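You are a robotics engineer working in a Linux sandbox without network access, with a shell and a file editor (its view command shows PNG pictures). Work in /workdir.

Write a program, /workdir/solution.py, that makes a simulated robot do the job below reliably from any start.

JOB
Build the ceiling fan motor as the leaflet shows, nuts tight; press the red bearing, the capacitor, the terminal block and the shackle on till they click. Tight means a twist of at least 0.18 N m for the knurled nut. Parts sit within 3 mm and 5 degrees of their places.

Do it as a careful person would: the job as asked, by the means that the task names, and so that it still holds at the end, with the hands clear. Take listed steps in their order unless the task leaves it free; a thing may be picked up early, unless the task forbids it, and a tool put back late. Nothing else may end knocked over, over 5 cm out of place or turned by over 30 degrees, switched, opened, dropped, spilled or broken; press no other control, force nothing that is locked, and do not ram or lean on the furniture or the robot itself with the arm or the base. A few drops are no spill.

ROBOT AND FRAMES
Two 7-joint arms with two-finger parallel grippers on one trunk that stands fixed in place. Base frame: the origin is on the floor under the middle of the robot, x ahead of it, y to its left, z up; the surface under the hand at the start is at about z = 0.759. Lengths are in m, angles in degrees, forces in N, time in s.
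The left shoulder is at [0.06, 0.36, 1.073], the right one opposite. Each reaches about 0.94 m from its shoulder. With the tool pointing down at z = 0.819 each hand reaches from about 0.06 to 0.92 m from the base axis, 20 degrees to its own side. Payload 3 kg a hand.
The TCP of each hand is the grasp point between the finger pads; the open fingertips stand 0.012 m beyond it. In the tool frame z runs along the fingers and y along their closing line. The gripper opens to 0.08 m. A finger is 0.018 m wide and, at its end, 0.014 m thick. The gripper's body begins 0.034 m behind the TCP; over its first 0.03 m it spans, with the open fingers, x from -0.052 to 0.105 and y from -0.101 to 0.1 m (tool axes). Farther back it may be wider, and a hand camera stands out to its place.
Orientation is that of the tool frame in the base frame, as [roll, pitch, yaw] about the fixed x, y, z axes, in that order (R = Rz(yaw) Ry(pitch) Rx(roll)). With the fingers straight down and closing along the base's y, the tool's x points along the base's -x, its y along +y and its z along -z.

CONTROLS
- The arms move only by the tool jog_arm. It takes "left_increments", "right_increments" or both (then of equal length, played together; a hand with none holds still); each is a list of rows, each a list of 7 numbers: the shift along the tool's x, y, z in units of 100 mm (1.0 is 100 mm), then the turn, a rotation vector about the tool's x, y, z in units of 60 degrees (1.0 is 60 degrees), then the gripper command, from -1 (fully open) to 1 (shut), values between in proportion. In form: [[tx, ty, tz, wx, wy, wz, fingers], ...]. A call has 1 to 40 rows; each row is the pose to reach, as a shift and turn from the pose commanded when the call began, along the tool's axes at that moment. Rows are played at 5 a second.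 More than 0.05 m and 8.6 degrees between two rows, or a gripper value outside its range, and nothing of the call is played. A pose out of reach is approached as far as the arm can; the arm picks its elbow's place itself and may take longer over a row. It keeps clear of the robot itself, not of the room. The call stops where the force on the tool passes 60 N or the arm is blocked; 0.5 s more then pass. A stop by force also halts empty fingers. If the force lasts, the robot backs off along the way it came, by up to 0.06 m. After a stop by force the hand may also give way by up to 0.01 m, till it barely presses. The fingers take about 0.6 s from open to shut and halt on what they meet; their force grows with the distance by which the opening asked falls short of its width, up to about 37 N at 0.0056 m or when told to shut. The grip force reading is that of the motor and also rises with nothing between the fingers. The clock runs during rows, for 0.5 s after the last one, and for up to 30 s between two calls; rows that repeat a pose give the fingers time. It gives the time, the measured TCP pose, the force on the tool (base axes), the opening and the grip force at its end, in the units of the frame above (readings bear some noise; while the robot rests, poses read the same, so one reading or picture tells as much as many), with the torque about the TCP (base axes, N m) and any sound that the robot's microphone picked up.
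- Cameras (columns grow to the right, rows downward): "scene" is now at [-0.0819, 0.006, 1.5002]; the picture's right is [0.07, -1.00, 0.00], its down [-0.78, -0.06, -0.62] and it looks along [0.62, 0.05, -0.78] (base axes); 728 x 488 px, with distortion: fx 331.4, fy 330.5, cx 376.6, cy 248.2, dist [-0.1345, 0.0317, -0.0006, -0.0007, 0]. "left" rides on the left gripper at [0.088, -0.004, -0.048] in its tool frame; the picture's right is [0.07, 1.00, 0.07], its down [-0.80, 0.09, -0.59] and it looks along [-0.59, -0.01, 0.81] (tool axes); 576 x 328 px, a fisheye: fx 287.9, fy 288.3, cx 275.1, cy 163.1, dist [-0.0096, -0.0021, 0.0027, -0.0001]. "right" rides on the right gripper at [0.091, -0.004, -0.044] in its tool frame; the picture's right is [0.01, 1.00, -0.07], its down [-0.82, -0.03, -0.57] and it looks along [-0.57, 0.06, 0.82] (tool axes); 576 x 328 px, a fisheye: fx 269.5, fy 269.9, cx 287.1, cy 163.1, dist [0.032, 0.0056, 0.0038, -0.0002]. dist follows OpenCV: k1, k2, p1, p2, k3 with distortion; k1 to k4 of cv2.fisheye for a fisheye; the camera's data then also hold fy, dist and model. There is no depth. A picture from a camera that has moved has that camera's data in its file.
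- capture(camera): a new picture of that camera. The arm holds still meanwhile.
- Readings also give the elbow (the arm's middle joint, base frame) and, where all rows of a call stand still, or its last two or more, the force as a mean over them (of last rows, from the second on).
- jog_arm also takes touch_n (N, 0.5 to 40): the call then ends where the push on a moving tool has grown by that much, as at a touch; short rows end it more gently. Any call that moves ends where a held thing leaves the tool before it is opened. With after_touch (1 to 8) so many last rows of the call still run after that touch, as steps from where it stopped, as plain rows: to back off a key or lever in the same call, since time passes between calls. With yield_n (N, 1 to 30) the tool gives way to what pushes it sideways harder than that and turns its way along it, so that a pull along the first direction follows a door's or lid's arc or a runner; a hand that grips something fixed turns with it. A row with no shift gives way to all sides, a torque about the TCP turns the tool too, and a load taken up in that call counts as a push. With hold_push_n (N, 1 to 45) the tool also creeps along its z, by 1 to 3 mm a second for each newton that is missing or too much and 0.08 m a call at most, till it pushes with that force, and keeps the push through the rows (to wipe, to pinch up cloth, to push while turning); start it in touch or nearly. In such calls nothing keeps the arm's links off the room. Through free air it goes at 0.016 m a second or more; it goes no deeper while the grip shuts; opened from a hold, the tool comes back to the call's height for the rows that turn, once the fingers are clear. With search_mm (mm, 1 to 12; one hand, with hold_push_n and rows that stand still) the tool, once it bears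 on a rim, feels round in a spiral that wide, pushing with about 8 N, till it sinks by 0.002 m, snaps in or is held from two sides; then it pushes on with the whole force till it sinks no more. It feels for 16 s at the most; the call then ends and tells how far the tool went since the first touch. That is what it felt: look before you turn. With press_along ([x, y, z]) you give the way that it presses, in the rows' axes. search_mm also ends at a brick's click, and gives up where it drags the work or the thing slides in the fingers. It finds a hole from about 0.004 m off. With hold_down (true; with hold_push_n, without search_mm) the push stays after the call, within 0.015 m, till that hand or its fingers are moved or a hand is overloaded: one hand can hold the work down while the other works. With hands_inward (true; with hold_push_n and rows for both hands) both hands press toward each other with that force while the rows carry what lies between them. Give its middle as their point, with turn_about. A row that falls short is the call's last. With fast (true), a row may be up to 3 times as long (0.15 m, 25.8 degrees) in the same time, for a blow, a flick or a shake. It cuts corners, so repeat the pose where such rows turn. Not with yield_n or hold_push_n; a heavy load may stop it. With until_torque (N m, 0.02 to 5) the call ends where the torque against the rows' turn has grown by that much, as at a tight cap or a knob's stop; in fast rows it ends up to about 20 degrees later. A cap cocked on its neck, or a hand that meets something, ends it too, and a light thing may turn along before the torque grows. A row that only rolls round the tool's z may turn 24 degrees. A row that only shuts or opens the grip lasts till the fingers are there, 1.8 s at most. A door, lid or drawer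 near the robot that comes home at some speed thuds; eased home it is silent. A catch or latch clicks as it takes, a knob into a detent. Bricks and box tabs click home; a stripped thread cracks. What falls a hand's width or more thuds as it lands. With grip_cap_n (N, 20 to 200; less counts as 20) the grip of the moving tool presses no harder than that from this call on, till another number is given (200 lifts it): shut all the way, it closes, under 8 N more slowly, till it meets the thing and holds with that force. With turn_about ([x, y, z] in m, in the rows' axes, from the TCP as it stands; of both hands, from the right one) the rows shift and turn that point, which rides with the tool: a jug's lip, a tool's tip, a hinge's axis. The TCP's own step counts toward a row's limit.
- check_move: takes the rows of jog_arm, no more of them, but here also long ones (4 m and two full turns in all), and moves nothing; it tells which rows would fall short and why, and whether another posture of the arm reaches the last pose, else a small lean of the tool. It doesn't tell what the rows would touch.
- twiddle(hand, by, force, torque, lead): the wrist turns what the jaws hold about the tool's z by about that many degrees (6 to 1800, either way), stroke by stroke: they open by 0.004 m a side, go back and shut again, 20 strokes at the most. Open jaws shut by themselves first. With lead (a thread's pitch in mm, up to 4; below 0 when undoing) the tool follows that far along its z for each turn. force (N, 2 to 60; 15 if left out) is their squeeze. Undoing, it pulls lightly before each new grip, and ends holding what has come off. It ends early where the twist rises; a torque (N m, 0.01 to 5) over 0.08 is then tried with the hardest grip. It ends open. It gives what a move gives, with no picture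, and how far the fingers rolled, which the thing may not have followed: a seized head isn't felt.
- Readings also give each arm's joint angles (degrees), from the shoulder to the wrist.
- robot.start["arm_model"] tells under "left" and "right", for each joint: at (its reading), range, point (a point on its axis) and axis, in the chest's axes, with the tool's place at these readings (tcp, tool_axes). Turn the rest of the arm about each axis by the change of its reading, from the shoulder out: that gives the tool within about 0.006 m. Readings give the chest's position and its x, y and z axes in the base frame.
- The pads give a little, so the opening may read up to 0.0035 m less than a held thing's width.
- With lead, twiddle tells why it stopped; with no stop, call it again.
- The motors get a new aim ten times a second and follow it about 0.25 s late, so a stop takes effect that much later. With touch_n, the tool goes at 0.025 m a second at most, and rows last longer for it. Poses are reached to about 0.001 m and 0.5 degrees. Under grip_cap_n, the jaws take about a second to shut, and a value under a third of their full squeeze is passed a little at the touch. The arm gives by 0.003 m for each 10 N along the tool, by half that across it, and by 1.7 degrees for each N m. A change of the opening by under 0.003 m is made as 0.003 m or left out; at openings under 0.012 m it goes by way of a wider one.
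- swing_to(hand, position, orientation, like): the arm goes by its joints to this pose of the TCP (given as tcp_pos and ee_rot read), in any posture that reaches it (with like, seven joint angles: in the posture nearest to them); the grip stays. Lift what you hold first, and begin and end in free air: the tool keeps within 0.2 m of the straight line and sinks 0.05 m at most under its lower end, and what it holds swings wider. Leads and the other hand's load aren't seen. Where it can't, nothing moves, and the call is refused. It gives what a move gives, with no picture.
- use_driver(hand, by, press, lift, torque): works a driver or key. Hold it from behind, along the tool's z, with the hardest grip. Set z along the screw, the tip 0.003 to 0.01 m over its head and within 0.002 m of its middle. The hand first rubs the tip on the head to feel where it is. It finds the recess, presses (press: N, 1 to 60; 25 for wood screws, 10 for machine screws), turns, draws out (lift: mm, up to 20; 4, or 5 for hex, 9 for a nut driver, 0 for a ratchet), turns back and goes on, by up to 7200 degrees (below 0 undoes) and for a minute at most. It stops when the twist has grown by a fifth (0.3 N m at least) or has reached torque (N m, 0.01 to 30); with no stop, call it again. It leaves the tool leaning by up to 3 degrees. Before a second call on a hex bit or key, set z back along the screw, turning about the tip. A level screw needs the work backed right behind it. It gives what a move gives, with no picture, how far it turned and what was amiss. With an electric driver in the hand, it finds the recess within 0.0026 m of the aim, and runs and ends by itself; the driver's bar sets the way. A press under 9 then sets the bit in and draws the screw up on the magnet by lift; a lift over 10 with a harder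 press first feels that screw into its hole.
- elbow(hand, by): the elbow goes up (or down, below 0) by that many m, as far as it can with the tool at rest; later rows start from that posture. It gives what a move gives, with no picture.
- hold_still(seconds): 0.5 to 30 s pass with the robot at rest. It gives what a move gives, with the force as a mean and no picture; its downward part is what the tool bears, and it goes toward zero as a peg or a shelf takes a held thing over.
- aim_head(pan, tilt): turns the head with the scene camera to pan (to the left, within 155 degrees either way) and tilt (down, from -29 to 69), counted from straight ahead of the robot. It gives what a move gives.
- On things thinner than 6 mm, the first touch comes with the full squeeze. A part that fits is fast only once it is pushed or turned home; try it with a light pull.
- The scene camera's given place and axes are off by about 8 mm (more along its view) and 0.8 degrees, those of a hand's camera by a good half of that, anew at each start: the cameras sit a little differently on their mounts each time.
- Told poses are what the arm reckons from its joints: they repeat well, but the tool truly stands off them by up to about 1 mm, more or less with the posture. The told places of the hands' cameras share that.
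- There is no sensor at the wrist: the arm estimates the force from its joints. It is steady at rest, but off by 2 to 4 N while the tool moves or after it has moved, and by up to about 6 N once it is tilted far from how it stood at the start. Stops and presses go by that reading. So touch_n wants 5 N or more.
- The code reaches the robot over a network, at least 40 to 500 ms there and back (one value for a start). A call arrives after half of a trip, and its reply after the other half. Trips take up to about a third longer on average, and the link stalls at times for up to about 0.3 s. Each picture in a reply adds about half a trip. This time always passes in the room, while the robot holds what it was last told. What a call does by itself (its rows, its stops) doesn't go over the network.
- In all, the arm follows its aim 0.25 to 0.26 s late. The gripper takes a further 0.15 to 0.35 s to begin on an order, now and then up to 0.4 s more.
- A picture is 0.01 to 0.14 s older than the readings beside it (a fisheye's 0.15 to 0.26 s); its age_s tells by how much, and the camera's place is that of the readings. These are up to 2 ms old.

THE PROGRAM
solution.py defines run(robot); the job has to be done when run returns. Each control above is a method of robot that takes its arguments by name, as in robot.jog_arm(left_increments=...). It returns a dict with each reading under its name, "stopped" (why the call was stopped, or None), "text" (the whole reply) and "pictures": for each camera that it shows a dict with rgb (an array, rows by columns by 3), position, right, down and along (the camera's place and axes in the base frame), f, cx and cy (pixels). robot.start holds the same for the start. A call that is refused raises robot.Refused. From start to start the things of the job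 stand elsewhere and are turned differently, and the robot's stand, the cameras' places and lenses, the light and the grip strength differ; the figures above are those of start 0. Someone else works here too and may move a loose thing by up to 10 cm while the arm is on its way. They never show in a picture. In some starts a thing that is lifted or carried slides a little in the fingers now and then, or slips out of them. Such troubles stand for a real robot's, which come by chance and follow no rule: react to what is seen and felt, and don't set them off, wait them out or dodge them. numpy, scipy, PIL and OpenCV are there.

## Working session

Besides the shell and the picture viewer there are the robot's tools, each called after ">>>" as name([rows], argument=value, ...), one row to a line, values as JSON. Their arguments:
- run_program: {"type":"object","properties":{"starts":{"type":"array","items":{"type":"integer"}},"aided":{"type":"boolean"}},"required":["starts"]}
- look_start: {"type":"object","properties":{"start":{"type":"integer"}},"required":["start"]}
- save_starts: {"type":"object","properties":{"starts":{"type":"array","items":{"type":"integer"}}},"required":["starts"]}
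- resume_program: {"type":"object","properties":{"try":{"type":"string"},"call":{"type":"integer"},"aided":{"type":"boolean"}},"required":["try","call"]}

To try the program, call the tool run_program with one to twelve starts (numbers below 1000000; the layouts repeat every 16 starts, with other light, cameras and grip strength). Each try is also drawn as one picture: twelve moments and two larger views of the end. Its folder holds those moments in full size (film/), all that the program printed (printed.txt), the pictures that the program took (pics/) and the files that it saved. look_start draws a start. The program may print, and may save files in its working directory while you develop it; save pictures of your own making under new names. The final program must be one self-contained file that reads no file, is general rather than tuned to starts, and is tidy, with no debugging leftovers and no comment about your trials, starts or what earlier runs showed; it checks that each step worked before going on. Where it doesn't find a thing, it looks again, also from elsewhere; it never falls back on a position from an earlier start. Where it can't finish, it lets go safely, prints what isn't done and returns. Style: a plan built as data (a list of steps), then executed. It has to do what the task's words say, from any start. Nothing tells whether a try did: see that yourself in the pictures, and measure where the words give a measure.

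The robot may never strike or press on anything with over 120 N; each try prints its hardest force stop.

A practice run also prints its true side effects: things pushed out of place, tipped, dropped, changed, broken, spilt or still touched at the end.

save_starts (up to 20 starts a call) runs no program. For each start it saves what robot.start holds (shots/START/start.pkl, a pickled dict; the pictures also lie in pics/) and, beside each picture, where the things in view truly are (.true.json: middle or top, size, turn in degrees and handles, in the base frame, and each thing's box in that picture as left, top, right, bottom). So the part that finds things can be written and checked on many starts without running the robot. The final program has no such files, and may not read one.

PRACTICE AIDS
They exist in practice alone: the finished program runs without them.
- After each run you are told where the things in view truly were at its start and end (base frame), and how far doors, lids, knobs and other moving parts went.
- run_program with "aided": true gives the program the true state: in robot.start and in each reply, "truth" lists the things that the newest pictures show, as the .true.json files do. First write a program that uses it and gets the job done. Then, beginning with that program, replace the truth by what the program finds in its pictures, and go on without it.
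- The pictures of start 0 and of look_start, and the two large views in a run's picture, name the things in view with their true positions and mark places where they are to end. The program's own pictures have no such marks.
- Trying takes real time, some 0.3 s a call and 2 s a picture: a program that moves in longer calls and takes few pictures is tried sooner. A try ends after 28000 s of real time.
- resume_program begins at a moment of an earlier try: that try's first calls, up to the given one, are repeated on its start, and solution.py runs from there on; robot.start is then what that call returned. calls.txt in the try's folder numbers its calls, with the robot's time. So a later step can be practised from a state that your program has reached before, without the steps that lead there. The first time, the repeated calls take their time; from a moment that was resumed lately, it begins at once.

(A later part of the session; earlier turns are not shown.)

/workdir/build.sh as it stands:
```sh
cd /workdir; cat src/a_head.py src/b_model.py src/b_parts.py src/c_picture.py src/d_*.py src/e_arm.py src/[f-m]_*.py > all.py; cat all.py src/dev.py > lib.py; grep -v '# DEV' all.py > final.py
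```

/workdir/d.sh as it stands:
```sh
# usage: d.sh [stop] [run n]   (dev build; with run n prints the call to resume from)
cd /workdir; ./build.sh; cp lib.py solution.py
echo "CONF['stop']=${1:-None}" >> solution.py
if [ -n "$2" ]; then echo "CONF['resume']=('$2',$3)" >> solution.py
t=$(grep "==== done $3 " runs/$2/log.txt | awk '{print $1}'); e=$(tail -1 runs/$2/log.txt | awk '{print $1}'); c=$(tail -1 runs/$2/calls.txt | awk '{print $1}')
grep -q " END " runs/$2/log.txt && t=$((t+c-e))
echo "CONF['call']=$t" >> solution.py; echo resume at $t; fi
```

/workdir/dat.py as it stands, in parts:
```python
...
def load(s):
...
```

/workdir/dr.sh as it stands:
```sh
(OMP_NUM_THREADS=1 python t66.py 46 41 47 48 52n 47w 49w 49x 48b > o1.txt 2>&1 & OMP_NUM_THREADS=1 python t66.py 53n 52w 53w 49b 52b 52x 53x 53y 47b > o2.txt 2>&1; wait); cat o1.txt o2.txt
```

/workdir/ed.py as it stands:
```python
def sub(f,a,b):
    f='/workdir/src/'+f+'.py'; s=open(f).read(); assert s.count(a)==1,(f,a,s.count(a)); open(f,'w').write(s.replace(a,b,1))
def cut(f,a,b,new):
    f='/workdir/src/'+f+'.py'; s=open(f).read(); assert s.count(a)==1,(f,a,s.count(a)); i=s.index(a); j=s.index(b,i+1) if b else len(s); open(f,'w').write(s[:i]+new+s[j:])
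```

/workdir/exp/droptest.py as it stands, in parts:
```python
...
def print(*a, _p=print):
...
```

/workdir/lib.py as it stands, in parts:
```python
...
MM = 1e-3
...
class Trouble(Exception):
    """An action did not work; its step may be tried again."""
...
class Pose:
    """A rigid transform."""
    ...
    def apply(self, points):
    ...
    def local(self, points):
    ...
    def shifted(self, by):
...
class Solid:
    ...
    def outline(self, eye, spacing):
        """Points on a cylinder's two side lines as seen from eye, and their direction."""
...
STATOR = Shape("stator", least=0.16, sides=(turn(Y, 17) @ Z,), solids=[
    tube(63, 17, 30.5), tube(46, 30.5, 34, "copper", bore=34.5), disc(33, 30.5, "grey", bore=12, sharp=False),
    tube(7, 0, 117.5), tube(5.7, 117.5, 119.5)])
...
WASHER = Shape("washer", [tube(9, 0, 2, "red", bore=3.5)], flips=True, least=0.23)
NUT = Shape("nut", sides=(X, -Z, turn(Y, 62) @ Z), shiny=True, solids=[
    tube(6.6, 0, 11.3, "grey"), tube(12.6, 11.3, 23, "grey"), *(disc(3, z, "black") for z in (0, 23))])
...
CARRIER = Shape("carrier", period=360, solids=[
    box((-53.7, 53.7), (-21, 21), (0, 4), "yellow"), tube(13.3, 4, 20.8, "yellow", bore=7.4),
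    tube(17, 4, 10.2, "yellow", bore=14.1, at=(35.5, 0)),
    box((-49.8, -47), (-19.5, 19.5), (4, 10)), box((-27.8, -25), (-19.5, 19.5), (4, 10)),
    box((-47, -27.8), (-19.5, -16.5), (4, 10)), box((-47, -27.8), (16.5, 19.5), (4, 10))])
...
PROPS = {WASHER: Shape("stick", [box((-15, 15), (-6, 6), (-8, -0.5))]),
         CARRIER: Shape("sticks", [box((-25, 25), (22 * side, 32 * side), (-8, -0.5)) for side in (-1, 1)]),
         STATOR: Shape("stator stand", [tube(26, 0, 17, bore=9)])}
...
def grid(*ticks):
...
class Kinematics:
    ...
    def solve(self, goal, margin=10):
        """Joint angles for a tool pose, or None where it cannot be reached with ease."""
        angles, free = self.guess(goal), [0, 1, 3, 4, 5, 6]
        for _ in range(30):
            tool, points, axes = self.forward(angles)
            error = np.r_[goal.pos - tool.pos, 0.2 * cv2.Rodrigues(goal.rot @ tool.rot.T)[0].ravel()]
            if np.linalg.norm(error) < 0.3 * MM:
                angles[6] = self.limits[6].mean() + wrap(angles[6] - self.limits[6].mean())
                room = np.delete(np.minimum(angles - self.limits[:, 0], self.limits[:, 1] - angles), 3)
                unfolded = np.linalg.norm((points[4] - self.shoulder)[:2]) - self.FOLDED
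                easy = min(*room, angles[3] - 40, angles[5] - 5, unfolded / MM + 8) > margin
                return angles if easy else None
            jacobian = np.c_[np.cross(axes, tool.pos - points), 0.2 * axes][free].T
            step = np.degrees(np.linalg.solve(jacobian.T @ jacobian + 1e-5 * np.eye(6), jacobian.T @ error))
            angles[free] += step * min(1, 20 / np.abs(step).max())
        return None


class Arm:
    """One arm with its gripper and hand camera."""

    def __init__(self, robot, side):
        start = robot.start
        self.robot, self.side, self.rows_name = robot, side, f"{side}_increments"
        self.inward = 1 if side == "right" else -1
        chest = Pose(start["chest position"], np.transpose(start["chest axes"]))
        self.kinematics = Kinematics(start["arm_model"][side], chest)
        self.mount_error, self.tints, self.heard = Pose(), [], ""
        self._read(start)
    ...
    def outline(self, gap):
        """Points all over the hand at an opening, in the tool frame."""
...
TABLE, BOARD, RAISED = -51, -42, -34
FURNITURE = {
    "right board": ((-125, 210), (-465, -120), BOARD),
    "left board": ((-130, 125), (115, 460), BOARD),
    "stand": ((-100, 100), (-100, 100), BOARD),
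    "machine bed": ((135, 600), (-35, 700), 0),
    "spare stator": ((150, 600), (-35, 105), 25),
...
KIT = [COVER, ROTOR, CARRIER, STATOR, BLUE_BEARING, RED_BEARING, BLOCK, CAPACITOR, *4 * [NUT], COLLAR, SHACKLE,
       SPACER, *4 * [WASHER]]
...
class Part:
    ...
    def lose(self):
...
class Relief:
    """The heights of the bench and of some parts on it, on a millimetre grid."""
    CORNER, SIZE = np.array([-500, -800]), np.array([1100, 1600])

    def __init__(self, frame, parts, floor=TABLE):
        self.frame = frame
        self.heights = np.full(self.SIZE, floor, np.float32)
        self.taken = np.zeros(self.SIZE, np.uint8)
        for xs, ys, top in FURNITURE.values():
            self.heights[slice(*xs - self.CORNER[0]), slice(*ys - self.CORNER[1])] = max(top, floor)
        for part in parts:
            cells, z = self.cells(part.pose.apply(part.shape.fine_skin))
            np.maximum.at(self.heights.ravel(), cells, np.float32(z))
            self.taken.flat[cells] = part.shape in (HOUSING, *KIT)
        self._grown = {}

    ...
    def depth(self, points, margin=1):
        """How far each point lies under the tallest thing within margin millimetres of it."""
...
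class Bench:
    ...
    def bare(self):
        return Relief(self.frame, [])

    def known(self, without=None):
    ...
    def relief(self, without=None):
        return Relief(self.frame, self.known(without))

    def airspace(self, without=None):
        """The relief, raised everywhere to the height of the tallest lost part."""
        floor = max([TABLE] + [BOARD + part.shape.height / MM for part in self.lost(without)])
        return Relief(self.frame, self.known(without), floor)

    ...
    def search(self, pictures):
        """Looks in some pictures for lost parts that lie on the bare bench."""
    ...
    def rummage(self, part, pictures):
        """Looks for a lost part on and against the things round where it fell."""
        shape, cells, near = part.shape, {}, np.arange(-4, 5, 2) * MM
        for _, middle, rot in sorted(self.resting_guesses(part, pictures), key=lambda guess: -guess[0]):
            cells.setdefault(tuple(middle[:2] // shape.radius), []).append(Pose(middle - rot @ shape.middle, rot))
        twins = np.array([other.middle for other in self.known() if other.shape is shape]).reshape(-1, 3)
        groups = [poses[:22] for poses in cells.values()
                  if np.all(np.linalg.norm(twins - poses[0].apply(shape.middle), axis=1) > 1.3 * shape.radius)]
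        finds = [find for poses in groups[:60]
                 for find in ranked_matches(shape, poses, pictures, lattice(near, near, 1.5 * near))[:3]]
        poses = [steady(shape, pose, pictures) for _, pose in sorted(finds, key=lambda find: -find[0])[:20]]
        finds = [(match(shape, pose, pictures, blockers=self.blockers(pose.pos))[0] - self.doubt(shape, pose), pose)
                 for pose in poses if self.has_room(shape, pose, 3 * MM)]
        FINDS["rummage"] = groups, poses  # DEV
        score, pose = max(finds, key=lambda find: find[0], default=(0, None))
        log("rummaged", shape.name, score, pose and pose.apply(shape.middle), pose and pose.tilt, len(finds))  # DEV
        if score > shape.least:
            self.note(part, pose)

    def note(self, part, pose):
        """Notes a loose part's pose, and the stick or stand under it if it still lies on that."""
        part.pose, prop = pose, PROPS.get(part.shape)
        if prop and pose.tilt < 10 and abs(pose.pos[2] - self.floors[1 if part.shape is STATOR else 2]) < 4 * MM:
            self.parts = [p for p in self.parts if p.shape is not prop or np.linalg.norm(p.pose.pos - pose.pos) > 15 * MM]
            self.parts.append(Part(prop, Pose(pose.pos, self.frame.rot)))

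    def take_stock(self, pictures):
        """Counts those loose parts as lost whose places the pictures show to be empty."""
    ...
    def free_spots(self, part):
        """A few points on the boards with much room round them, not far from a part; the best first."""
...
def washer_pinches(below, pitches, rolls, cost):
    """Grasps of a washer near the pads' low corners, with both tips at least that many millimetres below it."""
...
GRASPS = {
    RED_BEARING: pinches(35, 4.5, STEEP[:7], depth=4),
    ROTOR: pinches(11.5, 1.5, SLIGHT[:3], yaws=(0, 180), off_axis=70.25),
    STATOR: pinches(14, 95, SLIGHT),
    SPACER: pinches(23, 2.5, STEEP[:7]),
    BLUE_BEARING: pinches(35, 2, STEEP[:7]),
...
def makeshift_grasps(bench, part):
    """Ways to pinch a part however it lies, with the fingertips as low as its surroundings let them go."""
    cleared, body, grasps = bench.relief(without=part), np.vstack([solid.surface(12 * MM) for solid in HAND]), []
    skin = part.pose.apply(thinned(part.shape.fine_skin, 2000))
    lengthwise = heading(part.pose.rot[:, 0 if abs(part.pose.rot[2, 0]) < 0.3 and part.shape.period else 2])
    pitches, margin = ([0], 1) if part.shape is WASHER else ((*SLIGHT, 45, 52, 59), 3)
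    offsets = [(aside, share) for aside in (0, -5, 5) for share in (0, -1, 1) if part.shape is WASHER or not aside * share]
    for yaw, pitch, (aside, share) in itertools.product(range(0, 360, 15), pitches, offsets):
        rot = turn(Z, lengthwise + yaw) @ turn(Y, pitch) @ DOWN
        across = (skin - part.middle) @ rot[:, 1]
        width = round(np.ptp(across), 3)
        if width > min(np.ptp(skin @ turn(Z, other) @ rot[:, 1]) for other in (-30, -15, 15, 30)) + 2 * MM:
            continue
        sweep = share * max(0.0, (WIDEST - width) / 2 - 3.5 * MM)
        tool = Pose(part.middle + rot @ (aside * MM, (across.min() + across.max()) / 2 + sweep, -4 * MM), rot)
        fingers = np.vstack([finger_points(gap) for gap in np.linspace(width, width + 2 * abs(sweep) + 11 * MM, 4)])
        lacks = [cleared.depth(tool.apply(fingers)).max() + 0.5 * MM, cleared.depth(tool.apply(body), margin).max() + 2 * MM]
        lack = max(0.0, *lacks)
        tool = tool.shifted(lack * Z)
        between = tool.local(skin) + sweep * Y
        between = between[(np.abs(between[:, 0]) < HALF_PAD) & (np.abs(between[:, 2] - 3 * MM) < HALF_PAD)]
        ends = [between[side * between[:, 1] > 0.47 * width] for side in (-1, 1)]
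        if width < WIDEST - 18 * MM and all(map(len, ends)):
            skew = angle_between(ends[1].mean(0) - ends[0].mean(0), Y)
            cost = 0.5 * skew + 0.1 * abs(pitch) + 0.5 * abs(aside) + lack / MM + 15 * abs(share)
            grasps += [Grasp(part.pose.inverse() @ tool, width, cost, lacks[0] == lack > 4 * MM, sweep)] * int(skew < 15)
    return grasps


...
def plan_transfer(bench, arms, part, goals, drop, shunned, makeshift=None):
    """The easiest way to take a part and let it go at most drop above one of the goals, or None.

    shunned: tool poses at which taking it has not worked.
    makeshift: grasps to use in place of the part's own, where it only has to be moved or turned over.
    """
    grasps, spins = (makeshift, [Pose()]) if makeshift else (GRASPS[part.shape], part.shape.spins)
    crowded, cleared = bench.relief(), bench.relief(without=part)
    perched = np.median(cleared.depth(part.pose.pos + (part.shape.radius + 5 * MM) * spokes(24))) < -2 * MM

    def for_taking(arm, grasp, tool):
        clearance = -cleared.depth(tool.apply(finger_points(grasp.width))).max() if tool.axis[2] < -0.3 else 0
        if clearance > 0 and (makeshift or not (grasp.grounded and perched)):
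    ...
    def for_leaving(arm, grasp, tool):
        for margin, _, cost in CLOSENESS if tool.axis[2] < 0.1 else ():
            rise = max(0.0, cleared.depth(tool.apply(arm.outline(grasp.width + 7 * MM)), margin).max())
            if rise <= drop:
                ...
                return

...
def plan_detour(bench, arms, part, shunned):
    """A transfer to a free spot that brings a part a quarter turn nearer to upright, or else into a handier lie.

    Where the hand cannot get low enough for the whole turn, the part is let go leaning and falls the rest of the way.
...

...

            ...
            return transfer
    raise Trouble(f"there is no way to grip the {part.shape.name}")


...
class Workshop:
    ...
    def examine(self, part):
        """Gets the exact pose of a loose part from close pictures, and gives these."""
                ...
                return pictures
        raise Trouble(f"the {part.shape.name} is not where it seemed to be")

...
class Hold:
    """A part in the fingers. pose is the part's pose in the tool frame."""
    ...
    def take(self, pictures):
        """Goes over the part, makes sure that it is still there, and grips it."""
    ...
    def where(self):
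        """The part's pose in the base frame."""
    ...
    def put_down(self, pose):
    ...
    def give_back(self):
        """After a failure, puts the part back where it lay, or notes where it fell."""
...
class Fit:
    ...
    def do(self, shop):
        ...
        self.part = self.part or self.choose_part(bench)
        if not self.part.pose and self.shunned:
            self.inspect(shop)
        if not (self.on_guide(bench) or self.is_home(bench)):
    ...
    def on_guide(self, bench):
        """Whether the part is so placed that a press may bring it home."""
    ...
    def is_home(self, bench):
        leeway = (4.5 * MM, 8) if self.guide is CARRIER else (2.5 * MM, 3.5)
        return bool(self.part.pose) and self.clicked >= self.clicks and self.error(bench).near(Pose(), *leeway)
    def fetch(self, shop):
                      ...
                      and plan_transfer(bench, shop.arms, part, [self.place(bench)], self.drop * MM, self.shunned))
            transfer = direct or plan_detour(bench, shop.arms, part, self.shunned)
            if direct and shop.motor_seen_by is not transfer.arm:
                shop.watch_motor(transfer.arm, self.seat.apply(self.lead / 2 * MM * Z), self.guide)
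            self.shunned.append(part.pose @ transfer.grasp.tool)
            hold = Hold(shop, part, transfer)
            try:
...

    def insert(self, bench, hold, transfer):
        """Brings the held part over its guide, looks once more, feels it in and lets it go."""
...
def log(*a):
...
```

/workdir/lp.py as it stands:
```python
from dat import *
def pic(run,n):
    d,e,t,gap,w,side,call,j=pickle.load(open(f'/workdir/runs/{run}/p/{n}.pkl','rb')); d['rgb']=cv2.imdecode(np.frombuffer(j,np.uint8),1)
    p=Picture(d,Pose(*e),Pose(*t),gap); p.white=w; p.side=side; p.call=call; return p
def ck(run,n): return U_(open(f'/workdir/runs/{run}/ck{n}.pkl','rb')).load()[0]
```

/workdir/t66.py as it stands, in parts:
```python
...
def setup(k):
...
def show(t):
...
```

```bash
cd /workdir; cat > e.py <<'E'
from ed import *
sub('f_bench','''    """The heights of the bench and of some parts on it, on a millimetre grid."""
    CORNER, SIZE = np.array([-500, -800]), np.array([1100, 1600])

    def __init__(self, frame, parts, floor=TABLE):
''','''    """The heights of the furniture and of some parts on it, on a millimetre grid."""
    CORNER, SIZE = np.array([-500, -800]), np.array([1100, 1600])

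    def __init__(self, frame, furniture, parts, floor=TABLE - 3):
''')
sub('f_bench','for xs, ys, top in FURNITURE.values():','for xs, ys, top in furniture:')
sub('f_bench','Relief(self.frame, [])','Relief(self.frame, FURNITURE.values(), [])')
sub('f_bench','''        return Relief(self.frame, self.known(without))
''','''        return Relief(self.frame, FURNITURE.values(), self.known(without))

    def surroundings(self, part, without=None):
        """The relief, corrected by how a part lies: no board is higher under it, and one that is much higher ends before it."""
        skin, furniture = self.frame.local(part.pose.apply(part.shape.skin)) / MM, []
        for xs, ys, top in FURNITURE.values():
            bounds, below = np.array([xs, ys]), skin[skin[:, 2] < top - 4, :2]
            if top == BOARD and len(below):
                moved = np.c_[below.max(0) + 4, below.min(0) - 4]
                cuts = (moved - bounds) * (1, -1)
                bounds = np.where((cuts == cuts.min()) & (cuts > 0), moved, bounds).astype(int)
            elif top == BOARD:
                top = min(top, skin[:, 2].min())
            furniture.append((*bounds, top))
        return Relief(self.frame, furniture, self.known(without))
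''')
sub('f_bench','Relief(self.frame, self.known(without), floor)','Relief(self.frame, FURNITURE.values(), self.known(without), floor)')
sub('g_grasp','cleared, body, grasps = bench.relief(without=part), np','cleared, body, grasps = bench.surroundings(part, without=part), np')
sub('g_grasp','''        ends = [between[side * between[:, 1] > 0.47 * width] for side in (-1, 1)]''','''        ends = [between[side * between[:, 1] > width / 2 - (3 * MM if part.shape.period else 0.03 * width)] for side in (-1, 1)]''')
sub('g_grasp','''    crowded, cleared = bench.relief(), bench.relief(without=part)
''','''    crowded, cleared, emptied = bench.surroundings(part), bench.surroundings(part, without=part), bench.relief(without=part)
''')
sub('g_grasp','rise = max(0.0, cleared.depth(tool.apply(arm.outline(grasp.width + 7','rise = max(0.0, emptied.depth(tool.apply(arm.outline(grasp.width + 7')
E
PYTHONPATH=. python e.py; ./build.sh; sh dr.sh
```

```text
46 red bearing [  5. -43. -11.] low -24.6 tilt 32 detour left c4 w35 op52 gr0 sw0 rise0 -> tilt 0 2s
41 nut [  6. 371. -29.] low -41.5 tilt 90 detour left c33 w25 op80 gr0 sw-24 rise0 -> tilt 0 3s
47 nut [61. 12. 33.] low 20.5 tilt 90 detour left c7 w25 op42 gr0 sw0 rise0 -> tilt 0 3s
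48 nut [27. 91. 20.] low 7.6 tilt 90 detour left c7 w25 op42 gr0 sw0 rise0 -> tilt 0 3s
52n nut [ -2. 118. -29.] low -40.7 tilt 66 detour left c11 w29 op46 gr0 sw0 rise0 -> tilt 66 6s
47w washer [ 69. 127. -49.] low -49.8 tilt 0 detour None 12s
49w washer [ 91. 151. -40.] low -40.6 tilt 0 detour None 12s
49x washer [ 68. 113. -50.] low -51.0 tilt 0 detour None 10s
48b terminal block [ 37.  10. -18.] low -36.0 tilt 83 detour None 2s
53n nut [30. 86. 17.] low 5.4 tilt 66 detour left c18 w27 op44 gr1 sw0 rise2 -> tilt 0 2s
52w washer [ 64. 142. -35.] low -41.5 tilt 37 detour None 14s
53w washer [-45.  83.   8.] low 6.7 tilt 0 direct left c42 w18 op29 gr1 sw0 rise0 -> tilt 0 1s
49b terminal block [84. -1. 21.] low 8.9 tilt 112 detour left c14 w31 op48 gr0 sw0 rise0 -> tilt 112 4s
52b terminal block [  66. -111.  -38.] low -50.5 tilt 150 detour right c17 w32 op39 gr1 sw0 rise0 -> tilt 151 1s
52x washer [ 56. 105. -41.] low -42.0 tilt 0 detour None 10s
53x washer [-60. 264. -43.] low -44.2 tilt 0 direct left c40 w18 op35 gr1 sw0 rise10 -> tilt 0 1s
53y washer [ 54. 163. -36.] low -36.9 tilt 0 detour left c8 w18 op35 gr0 sw0 rise0 -> tilt 0 2s
47b terminal block [-134. -353.  -35.] low -49.9 tilt 22 detour right c11 w21 op32 gr0 sw0 rise1 -> tilt 0 1s
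```

```bash
cd /workdir; cat > e.py <<'E'
from ed import *
sub('f_bench','floor=TABLE - 3):','floor=TABLE):')
sub('f_bench','return Relief(self.frame, furniture, self.known(without))','return Relief(self.frame, furniture, self.known(without), min(TABLE, skin[:, 2].min()))')
E
PYTHONPATH=. python e.py; ./build.sh; cat > t68.py <<'E'
from lp import *
import glob,re
for d in sorted(glob.glob('runs/04[23]_start*')):
    r=d[5:]
    try: b=ck(r,1).bench
    except Exception: continue
    T=open(d+'/log.txt').read(); z=b.frame.pos[2]*1e3
    def f(n,h): return [round(float(m)-z-h,1) for m in re.findall(r'examine %s [\d.]+ \(\S+ \S+ (\S+)\) tilt 0.00'%n,T)][:3]
    print(r,'W',f('washer',1-34),'N',f('nut',11.5-42),'R',f('red bearing',5-42)[:1],f('blue bearing',5-42)[:1],f('brass spacer',5.5-42)[:1],'rot',f('rotor ring',8-42)[:1],'cov',f('upper cover',19-42)[:1],re.findall(r'height (\S+)',T))
E
python t68.py; cat w.sh
```

```text
042_start33 W [] N [] R [np.float64(0.0)] [] [] rot [np.float64(0.0)] cov [] ['0.52', '1.11']
042_start34 W [] N [] R [np.float64(0.0)] [] [] rot [np.float64(0.0)] cov [] ['0.92', '3.62']
042_start39 W [] N [] R [np.float64(0.0)] [] [] rot [np.float64(0.0)] cov [] ['2.28', '0.61']
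042_start45 W [] N [] R [np.float64(0.0)] [] [] rot [np.float64(0.0)] cov [] ['0.31', '2.21']
043_start41 W [np.float64(0.0), np.float64(0.0), np.float64(0.0)] N [np.float64(-9.0), np.float64(0.0), np.float64(1.5)] R [np.float64(1.3)] [np.float64(1.5)] [np.float64(0.0)] rot [np.float64(0.0)] cov [np.float64(0.0)] ['-0.52', '1.40']
043_start43 W [np.float64(2.5), np.float64(2.7), np.float64(2.6)] N [np.float64(2.1), np.float64(2.2), np.float64(-7.3)] R [np.float64(0.0)] [np.float64(0.0)] [np.float64(0.0)] rot [np.float64(0.0)] cov [np.float64(0.0)] ['0.10', '-0.36']
043_start45 W [] N [] R [np.float64(0.0)] [] [] rot [] cov [] ['0.15', '0.07']
043_start46 W [] N [] R [np.float64(0.0)] [] [] rot [] cov [] ['-0.12', '-0.18']
043_start47 W [np.float64(-1.5), np.float64(-1.3), np.float64(-1.3)] N [np.float64(0.0), np.float64(-7.6), np.float64(0.0)] R [np.float64(0.0)] [np.float64(0.0)] [np.float64(0.0)] rot [np.float64(0.0)] cov [np.float64(0.0)] ['0.07', '-0.58']
043_start48 W [np.float64(0.0), np.float64(0.0), np.float64(0.0)] N [np.float64(0.0), np.float64(0.0), np.float64(0.0)] R [np.float64(0.0)] [np.float64(0.0)] [np.float64(0.0)] rot [np.float64(0.0)] cov [np.float64(0.0)] ['-0.90', '-0.03']
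043_start49 W [np.float64(-0.0), np.float64(-6.6), np.float64(-8.0)] N [np.float64(1.6), np.float64(-9.0), np.float64(1.2)] R [np.float64(-0.0)] [np.float64(-0.0)] [np.float64(-0.0)] rot [np.float64(-0.0)] cov [np.float64(-0.0)] ['0.02', '0.24']
043_start50 W [] N [] R [np.float64(0.0)] [] [] rot [] cov [] ['-0.76', '-1.25']
043_start51 W [np.float64(0.0), np.float64(0.0), np.float64(0.0)] N [np.float64(0.0), np.float64(0.0), np.float64(0.0)] R [np.float64(0.0)] [np.float64(0.0)] [np.float64(0.0)] rot [np.float64(0.0)] cov [np.float64(0.0)] ['-0.19', '0.34']
043_start52 W [np.float64(2.0), np.float64(2.1), np.float64(1.8)] N [np.float64(-7.1), np.float64(1.9), np.float64(1.6)] R [np.float64(0.0)] [np.float64(0.0)] [np.float64(0.0)] rot [np.float64(0.0)] cov [np.float64(0.0)] ['-0.05', '0.31']
043_start53 W [np.float64(-3.1), np.float64(-2.9), np.float64(40.6)] N [np.float64(-1.6), np.float64(-10.5), np.float64(0.0)] R [np.float64(0.0)] [np.float64(0.0)] [np.float64(0.0)] rot [np.float64(0.0)] cov [np.float64(0.0)] ['-1.30', '0.08']
043_start54 W [np.float64(0.0), np.float64(0.0), np.float64(0.0)] N [np.float64(0.0), np.float64(50.5), np.float64(0.0)] R [np.float64(0.0)] [np.float64(0.0)] [np.float64(0.0)] rot [np.float64(0.0)] cov [np.float64(0.0)] ['0.44', '0.01']
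cd /workdir; ./build.sh; export OMP_NUM_THREADS=1; (python ${1:-t46.py} 0 1 2 3 4 5 6 7 > v/o0.txt 2>&1 & python ${1:-t46.py} 8 9 10 11 12 14 15 > v/o1.txt 2>&1; wait); cat v/o0.txt v/o1.txt
```

```bash
cd /workdir; ls runs/043_start43 | grep -v ck; ls runs/043_start43/pics | head -5; ls shots | tr '\n' ' '; for s in 43 52 53 47; do grep -E "NOTE height|examine washer" runs/043_start$s/log.txt | head -4 | cut -c1-150; done
```

```text
calls.txt
film
film.png
log.txt
p
pics
printed.txt
solution.py
000_left.json
000_left.png
000_right.json
000_right.png
000_scene.json
0 1 10 11 12 13 14 15 16 17 18 2 21 3 32 34 4 5 6 7 8 9   43   60 p11 NOTE height 0.10 (-1.6 -0.2 6.8) TRUE none
  82  122 p19 NOTE height -0.36 (-2.4 -1.5 5.6) TRUE none
 400  621 p85 examine washer 0.52 (688.9 168.1 781.2) tilt 0.00 yaw 1.01 change (-1.7 0.8 2.5)
 489  772 p98 examine washer 0.56 (688.0 219.6 781.4) tilt 0.00 yaw -2.64 change (-2.1 0.5 2.7)
  42   58 p11 NOTE height -0.05 (-2.0 -1.0 8.6) TRUE none
  80  114 p19 NOTE height 0.31 (-4.0 -2.7 8.9) TRUE none
 516  751 p112 examine washer 0.72 (521.0 259.0 778.0) tilt 0.00 yaw -5.03 change (-0.6 0.2 2.0)
 557  810 p119 examine washer 0.72 (568.8 255.2 778.1) tilt 0.00 yaw -0.88 change (-0.6 0.4 2.1)
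  36   49 p10 NOTE height -1.30 (-1.2 0.2 6.5) TRUE none
  74  107 p18 NOTE height 0.08 (-1.9 -1.2 8.7) TRUE none
 405  628 p88 examine washer 0.70 (656.7 140.1 765.4) tilt 0.00 yaw -1.50 change (1.3 -0.5 -0.7)
 461  716 p97 examine washer 0.70 (603.5 136.0 765.6) tilt 0.00 yaw -1.58 change (1.1 -0.4 -0.7)
  42   60 p11 NOTE height 0.07 (-1.2 -1.1 6.3) TRUE none
  76  118 p19 NOTE height -0.58 (-4.2 -2.1 8.2) TRUE none
 529  848 p121 examine washer 0.70 (523.9 234.0 779.0) tilt 0.00 yaw -1.81 change (0.2 -0.4 -0.1)
 562  900 p128 examine washer 0.70 (484.7 230.5 779.2) tilt 0.00 yaw -0.38 change (0.4 -0.4 -0.0)
```

>>> save_starts(starts=[41,43,47,48,49,51,52,53,54])

```text
shots/41: start.pkl, pics/000_scene.true.json, pics/000_right.true.json, pics/000_left.true.json
shots/43: start.pkl, pics/000_scene.true.json, pics/000_right.true.json, pics/000_left.true.json
shots/47: start.pkl, pics/000_scene.true.json, pics/000_right.true.json, pics/000_left.true.json
shots/48: start.pkl, pics/000_scene.true.json, pics/000_right.true.json, pics/000_left.true.json
shots/49: start.pkl, pics/000_scene.true.json, pics/000_right.true.json, pics/000_left.true.json
shots/51: start.pkl, pics/000_scene.true.json, pics/000_right.true.json, pics/000_left.true.json
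shots/52: start.pkl, pics/000_scene.true.json, pics/000_right.true.json, pics/000_left.true.json
shots/53: start.pkl, pics/000_scene.true.json, pics/000_right.true.json, pics/000_left.true.json
shots/54: start.pkl, pics/000_scene.true.json, pics/000_right.true.json, pics/000_left.true.json
```

```bash
cd /workdir; cat > t68.py <<'E'
from lp import *
import glob,re,json
for s in (41,43,47,48,49,51,52,53,54):
    r='043_start%d'%s; b=ck(r,1).bench; z=b.frame.pos[2]*1e3
    th={}
    for f in glob.glob(f'shots/{s}/pics/*.true.json'):
        j=json.load(open(f)); j=j['things'] if isinstance(j,dict) else j
        for x in j: th[x['name'],str(x.get('centre'))]=x
    g=lambda n:[x['foot_top_z'] for (k,_),x in th.items() if n in k and 'foot_top_z' in x][:1]
    T=open('runs/'+r+'/log.txt').read()
    print(s,'frame %.1f'%z,'housing',g('housing'),'washer',g('washer'),re.findall(r'examine washer [\d.]+ \(\S+ \S+ (\S+)\)',T)[:2],'nut',g('nut'),re.findall(r'examine nut [\d.]+ \(\S+ \S+ (\S+)\)',T)[:2],re.findall(r'height (\S+)',T))
E
python t68.py; sed -n '/^def find_mount_error/,$p' src/c_picture.py | tail -22
```

```text
41 frame 819.3 housing [] washer [[0.786, 0.788]] ['786.3', '786.3'] nut [[0.778, 0.801]] ['790.1', '788.8'] ['-0.52', '1.40']
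43 frame 811.7 housing [] washer [[0.779, 0.781]] ['781.2', '781.4'] nut [[0.771, 0.794]] ['783.3', '783.4'] ['0.10', '-0.36']
47 frame 813.5 housing [] washer [[0.779, 0.781]] ['779.0', '779.2'] nut [[0.772, 0.795]] ['783.0', '774.4'] ['0.07', '-0.58']
48 frame 809.6 housing [] washer [[0.776, 0.778]] ['776.6', '776.6'] nut [[0.768, 0.791]] ['779.1', '779.1'] ['-0.90', '-0.03']
49 frame 810.3 housing [] washer [[0.778, 0.78]] ['777.3', '770.7'] nut [[0.76, 0.783]] ['781.4', '770.8'] ['0.02', '0.24']
51 frame 803.4 housing [] washer [[0.77, 0.772]] ['770.4', '770.4'] nut [[0.762, 0.785]] ['772.9', '772.9'] ['-0.19', '0.34']
52 frame 809.0 housing [] washer [[0.777, 0.779]] ['778.0', '778.1'] nut [[0.768, 0.791]] ['771.4', '780.4'] ['-0.05', '0.31']
53 frame 801.5 housing [] washer [[0.767, 0.769]] ['765.4', '765.6'] nut [[0.759, 0.782]] ['769.4', '760.5'] ['-1.30', '0.08']
54 frame 808.1 housing [] washer [[0.774, 0.776]] ['775.1', '775.1'] nut [[0.757, 0.78]] ['777.6', '828.1'] ['0.44', '0.01']

    def as_pose(x):
        return Pose(x[:3], cv2.Rodrigues(x[3:])[0])

    def misses(x):
        """How far the two rays of each match pass each other, in about pixels."""
        error = as_pose(x)
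        rays = np.einsum("nkij,nkj->nki", rots, bearings @ error.rot.T)
        base = np.diff(places + rots @ error.pos, axis=1)
        scale = np.sqrt((np.cross(rays, base) ** 2).sum((1, 2)))
        return (np.cross(rays[:, 0], rays[:, 1]) * base[:, 0]).sum(1) / scale * pictures[0].focal[0]

    x = np.zeros(6)
    for limit, softness in ((20, 3), (4, 0.7), (1.2, 0.3)):
        good = np.abs(misses(x)) < limit
        x = least_squares(lambda v: misses(v)[good], x, loss="cauchy", f_scale=softness, x_scale=0.01).x
    log("calibration", good.sum(), len(good), np.median(np.abs(misses(x)[good])), x[:3], np.degrees(x[3:]) * MM)  # DEV
    if good.sum() < 100 or np.linalg.norm(x[:3]) > 25 * MM:
        raise Trouble("too few features to calibrate the camera")
    return as_pose(x)
```

```bash
cd /workdir; cat > e.py <<'E'
from ed import *
cut('f_bench','        part.pose, prop = pose, PROPS.get','            self.parts = [p for p in self.parts if p.shape is not prop','''        part.pose, prop = pose, PROPS.get(part.shape)
        above = pose.pos[2] - self.floors[1 if part.shape is STATOR else 2]
        if prop and pose.tilt < 10 and abs(above) < 4 * MM:
            part.pose = pose.shifted(-above / 2 * Z)  # the height seen and the height expected are about equally sure
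''')
cut('h_shop','''            if score > shape.least:
                self.bench.note''','''        raise Trouble(f"the {part.shape.name} is not where''','''            if score > shape.least:
                part.pose = None
                self.bench.take_stock(pictures)
                self.bench.note(part, pose)
                self.bench.search(pictures)
                part.last_seen = part.middle
                return pictures
            self.bench.mirages.append(part.middle)
            part.lose()
            self.bench.search(pictures)
''')
sub('g_grasp','''    raise Trouble(f"there is no way to grip the {part.shape.name}")
''','''    return None


def hindrance(bench, arms, part):
    """A loose neighbour that keeps the hands from a part."""
    others = [other for other in bench.known(without=part) if other.shape in KIT and not other.seat]
    for other in sorted(others, key=lambda other: np.linalg.norm(other.middle - part.middle) - other.shape.radius)[:3]:
        tidied = copy.copy(bench)
        tidied.parts = [p for p in bench.parts if p is not other]
        if plan_detour(tidied, arms, part, ()) and plan_detour(bench, arms, other, ()):
            return other
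    raise Trouble(f"there is no way to grip the {part.shape.name}")
''')
sub('g_grasp','or else into a handier lie.\n','or else into a handier lie; or None.\n')
sub('j_steps','''            transfer = direct or plan_detour(bench, shop.arms, part, self.shunned)
''','''            transfer = direct or plan_detour(bench, shop.arms, part, self.shunned)
            if not transfer:
                self.set_aside(shop, hindrance(bench, shop.arms, part))
                continue
''')
cut('j_steps','''            self.shunned.append(part.pose @ transfer.grasp.tool)''','''    def insert(self''','''            self.move(shop, part, pictures, transfer, direct)
            if direct:
                return
        raise Trouble(f"the {self.shape.name} would not come to lie right")

    def set_aside(self, shop, other):
        """Moves another part to a free spot."""
        pictures = shop.examine(other)
        transfer = plan_detour(shop.bench, shop.arms, other, self.shunned)
        if transfer:
            self.move(shop, other, pictures, transfer, direct=False)

    def move(self, shop, part, pictures, transfer, direct):
        """Carries out a transfer, either directly onto the guide or to a spot on the board."""
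        self.shunned.append(part.pose @ transfer.grasp.tool)
        hold = Hold(shop, part, transfer)
        try:
            hold.take(pictures)
            if direct:
                self.insert(shop.bench, hold, transfer)
            else:
                hold.put_down(transfer.goal.shifted(transfer.rise * Z) @ transfer.spin)
        finally:
            hold.give_back()

''')
sub('j_steps','''        if not self.part.pose and self.shunned:
''','''        if self.shunned and (not self.part.pose or self.on_guide(bench)):
''')
sub('j_steps','leeway = (4.5 * MM, 8) if self.guide is CARRIER else','leeway = (4.5 * MM, 8) if self.guide is CARRIER or self.shape in (WASHER, NUT) else')
E
PYTHONPATH=. python e.py; ./build.sh; cat f.sh; sh f.sh 2>&1 | cut -c1-200 | tail -20
```

```text
cd /workdir; ./build.sh; export OMP_NUM_THREADS=1; (python t5.py v0.pkl 0 1 2 3 4 5 6 7 > v/o0.txt 2>&1 &  python t5.py v1.pkl 8 9 10 11 12 13 14 15 > v/o1.txt 2>&1; wait); cat v/o0.txt v/o1.txt
 0 rot*79/08 sta*38/06 bra*50/40 blu*73/25 upp*74/04 was****45/15 col*67/33 car*61/07 red*60/13 nut****63/52 cap*45/14 ter?51/28 sha?44/40 47s
 1 rot*70/09 sta*36/06 bra*67/28 blu*73/11 upp*73/05 was****42/14 col*44/24 car*57/06 red*56/12 nut****53/38 cap*35/12 ter*46/18 sha?28/27 60s
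 2 rot*76/10 sta*39/05 bra*46/35 blu*75/23 upp*59/05 was****37/19 col*70/44 car*64/06 red*69/10 nut****53/26 cap?42/42 ter?55/23 sha?44/33 50s
 3 rot*82/13 sta*38/06 bra*64/42 blu*77/18 upp*57/05 was****44/17 col*63/25 car*65/06 red*60/12 nut****54/50 cap*41/41 ter?53/28 sha?40/25 52s
 4 rot*74/11 sta*33/07 bra*64/42 blu*78/21 upp~67/02 was****48/13 col*68/23 car*62/08 red*52/14 nut***~58/38 cap?58/18 ter?57/21 sha?40/35 49s
 5 rot*76/09 sta*28/06 bra*65/44 blu*75/10 upp*63/06 was****35/22 col*63/24 car*60/06 red*61/08 nut****48/42 cap*30/12 ter?49/29 sha?41/27 49s
 6 rot*79/11 sta*40/05 bra*51/29 blu*76/18 upp*47/05 was****37/16 col*69/38 car*63/05 red*58/10 nut****56/32 cap?50/50 ter?55/17 sha?46/38 46s
 7 rot*75/13 sta*33/05 bra*48/37 blu*73/22 upp*67/04 was****38/19 col*66/22 car*55/09 red*58/14 nut****55/50 cap*37/37 ter*48/24 sha*39/23 47s
 8 rot~72/14 sta*34/07 bra*57/47 blu*77/22 upp*70/05 was~***45/20 col*57/21 car*59/07 red*67/13 nut****61/35 cap?47/12 ter?53/17 sha?43/26 44s
 9 rot*79/09 sta*38/06 bra*53/39 blu*75/21 upp*67/06 was****53/16 col*70/27 car*59/05 red*61/16 nut****56/32 cap*51/51 ter?60/27 sha?46/30 52s
10 rot*71/11 sta*29/07 bra*65/28 blu*70/23 upp*65/03 was***x38/21 col*58/25 car*56/15 red*57/39 nut****37/22 cap?56/56 ter?46/46 sha?38/23 47s
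11 rot*77/15 sta*41/09 bra*76/34 blu*77/19 upp*75/05 was****50/15 col*71/22 car*62/09 red*66/13 nut****48/35 cap*52/52 ter?51/25 sha?45/32 47s
12 rot*75/11 sta*37/07 bra*63/41 blu*74/25 upp*57/04 was****47/20 col*68/27 car*52/07 red*66/12 nut****35/26 cap?47/40 ter?55/29 sha?43/29 50s
13 rot*76/13 sta*31/07 bra*43/38 blu*71/22 upp*65/05 was****55/09 col*61/36 car*50/05 red*46/14 nut****48/48 cap?36/35 ter?44/18 sha?34/32 46s
14 rot*71/12 sta*30/08 bra*58/32 blu*74/19 upp*73/05 was****52/18 col*66/29 car*56/06 red*65/15 nut****53/33 cap?52/12 ter?53/21 sha?44/27 46s
15 rot*77/16 sta*34/06 bra*62/37 blu*74/00 upp*53/05 was****43/17 col*74/24 car*57/06 red*64/16 nut****47/47 cap?25/12 ter?49/23 sha?47/23 46s
```

```bash
cd /workdir; cat > e.py <<'E'
from ed import *
cut('h_shop','''                part.pose = None
                self.bench.take_stock''','''        raise Trouble(f"the {part.shape.name} is not where''','''                self.bench.note(part, pose)
                part.last_seen = part.middle
                self.bench.take_stock(pictures)
            else:
                self.bench.mirages.append(part.middle)
                part.lose()
            confirmed = bool(part.pose)
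            self.bench.search(pictures)
            if confirmed:
                return pictures
''')
E
PYTHONPATH=. python e.py; ./build.sh; cat t5.py; V=1 OMP_NUM_THREADS=1 python t5.py v2.pkl 10 | grep -E "washer|rot" | cut -c1-150; python - <<'E'
from dat import *
P,B,T=load(10); print([(t['centre'],t.get('tilt')) for t in T if 'washer' in t['name']], B.pos)
E
```

```text
from t4 import *
import sys,time
res={}
for s in map(int,sys.argv[2:]):
    P,B,T=load(s); t0=time.time(); W=[p for p in P if p.tag=='wide']
    b=Bench(B); b.search(W); out=[]
    for nm,sh in NAMES.items():
        def lab(p):
            d=[np.linalg.norm(p.apply(sh.middle)-t['centre']) for t in T if t['name']==nm]
            return '?' if not d else '*' if min(d)<.0025 else '~' if min(d)<.012 else 'x'
        f=sorted(FINDS[sh.name],key=lambda f:-f[0]); n=4 if sh in(NUT,WASHER) else 1
        got=''.join(lab(p.pose) if p.pose else '-' for p in b.parts if p.shape is sh)
        out.append('%s%s%02d/%02d'%(sh.name[:3],got,f[n-1][0]*100 if len(f)>=n else 0,f[n][0]*100 if len(f)>n else 0))
    print('%2d'%s,' '.join(out),'%.0fs'%(time.time()-t0),flush=True); res[s]=[(p.shape.name,p.pose) for p in b.parts]
pickle.dump(res,open(sys.argv[1],'wb'))
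   0    0 p0 found rotor ring (550.6 -124.9 784.0) tilt 0.00 [0.71, 0.0, 0.12, 0.07, 0.02, 0.05]
   0    0 p0 found washer (498.1 286.4 769.2) tilt 0.00 [0.39, 0.38, 0.53, 0.54, 0.03, 0.2, 0.21, 0.18, 0.21]
   0    0 p0 found washer (438.1 275.8 786.2) tilt 0.00 [0.39, 0.38, 0.53, 0.54, 0.03, 0.2, 0.21, 0.18, 0.21]
   0    0 p0 found washer (440.4 225.8 786.2) tilt 0.00 [0.39, 0.38, 0.53, 0.54, 0.03, 0.2, 0.21, 0.18, 0.21]
   0    0 p0 found washer (483.7 235.6 786.2) tilt 0.00 [0.39, 0.38, 0.53, 0.54, 0.03, 0.2, 0.21, 0.18, 0.21]
10 rot*71/11 sta*29/07 bra*65/28 blu*70/23 upp*65/03 was***x38/21 col*58/25 car*56/15 red*57/39 nut****37/22 cap?56/56 ter?46/46 sha?38/23 43s
[([0.484, 0.284, 0.787], 0), ([0.482, 0.236, 0.787], 0), ([0.437, 0.275, 0.787], 0), ([0.439, 0.226, 0.787], 0)] [0.41510856 0.07405604 0.81923213]
```

```bash
cd /workdir; cat > t69.py <<'E'
from t66 import *
G=washer_pinches(-0.9,(0,8,-8,15,-15,22,-22,30,-30,40,-40),[0],40)
G=[replace(g,tool=g.tool@Pose(s*Y),sweep=s,cost=g.cost+abs(s)*500) for g in G for s in (0,.0275,-.0275)]
GRASPS[WASHER]=G
for k in sys.argv[1:]:
    shop,b,p,f=setup(k)
    b.parts=[q for q in b.parts if q.shape is not NUT]
    spot=next(b.free_spots(p))
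    t=plan_transfer(b,shop.arms,p,[Pose(spot)],8*MM,[]); print(k,show(t),t and 180-t.grasp.tool.tilt,flush=True)
E
(OMP_NUM_THREADS=1 python t69.py 47w 49w > o1.txt 2>&1 & OMP_NUM_THREADS=1 python t69.py 49x 52x > o2.txt 2>&1; wait); cat o1.txt o2.txt; grep -h "slipped out\|did not get through" runs/03*/log.txt runs/04[012]*/log.txt | cut -c1-130
```

```text
47w None None
49w None None
49x None None
52x None None
 514  857 p13 TROUBLE put on washer 2 the left arm did not get through (stopped in row 7 (left hand): the held thing left the tool
 343  594 p70 TROUBLE slide on the blue bearing the right arm did not get through (stopped in row 9 (right hand): the force on the
 179  316 p48 TROUBLE lay in the rotor ring the right arm did not get through (stopped in row 4 (right hand): the held thing left 
 300  502 p69 TROUBLE slide on the blue bearing the right arm did not get through (stopped in row 9 (right hand): the held thing l
 384  665 p79 TROUBLE slide on the blue bearing the right arm did not get through (stopped in row 9 (right hand): the held thing l
 423  681 p77 TROUBLE slide on the blue bearing the right arm did not get through (stopped in row 7 (right hand): the force on the
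 556  842 p121 TROUBLE press on the terminal block the right arm did not get through (stopped in row 14 (right hand): the held thi
 503  796 p104 TROUBLE slide on the carrier the right arm did not get through (stopped in row 6 (right hand): the held thing left 
 384  567 p87 TROUBLE slide on the collar the right arm did not get through (stopped in row 14 (right hand): the held thing left t
 483  712 p110 TROUBLE press on the terminal block the right arm did not get through (stopped in row 11 (right hand): the held thi
 189  356 p48 TROUBLE lay in the rotor ring the right arm did not get through (stopped in row 7 (right hand): the held thing left 
 212  310 p56 TROUBLE lay in the rotor ring the right arm did not get through (stopped in row 11 (right hand): the held thing left
 219  353 p53 RESULT failed flat pitch 15 light the left arm did not get through (None)
 494  796 p108 TROUBLE put on washer 4 the left arm did not get through (stopped in row 11 (left hand): the held thing left the to
 965 1951 p175 TROUBLE slide on the collar the right arm did not get through (stopped in row 6 (right hand): the held thing left t
1323 2215 p245 TROUBLE press on the capacitor the right arm did not get through (stopped in row 19 (right hand): the held thing le
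```

```bash
cd /workdir; ./d.sh None; python -c "import solution" && tail -2 solution.py; df -h . | tail -1; OMP_NUM_THREADS=1 python t66.py 47b 53x
```

```text
    _run(STATE["robot"])
CONF['stop']=None
/dev/vda        252G  7.2G   74G   9% /
47b terminal block [-134. -353.  -35.] low -49.9 tilt 22 detour right c11 w21 op32 gr0 sw0 rise1 -> tilt 0 1s
53x washer [-60. 264. -43.] low -44.2 tilt 0 direct left c40 w18 op35 gr1 sw0 rise10 -> tilt 0 1s
```

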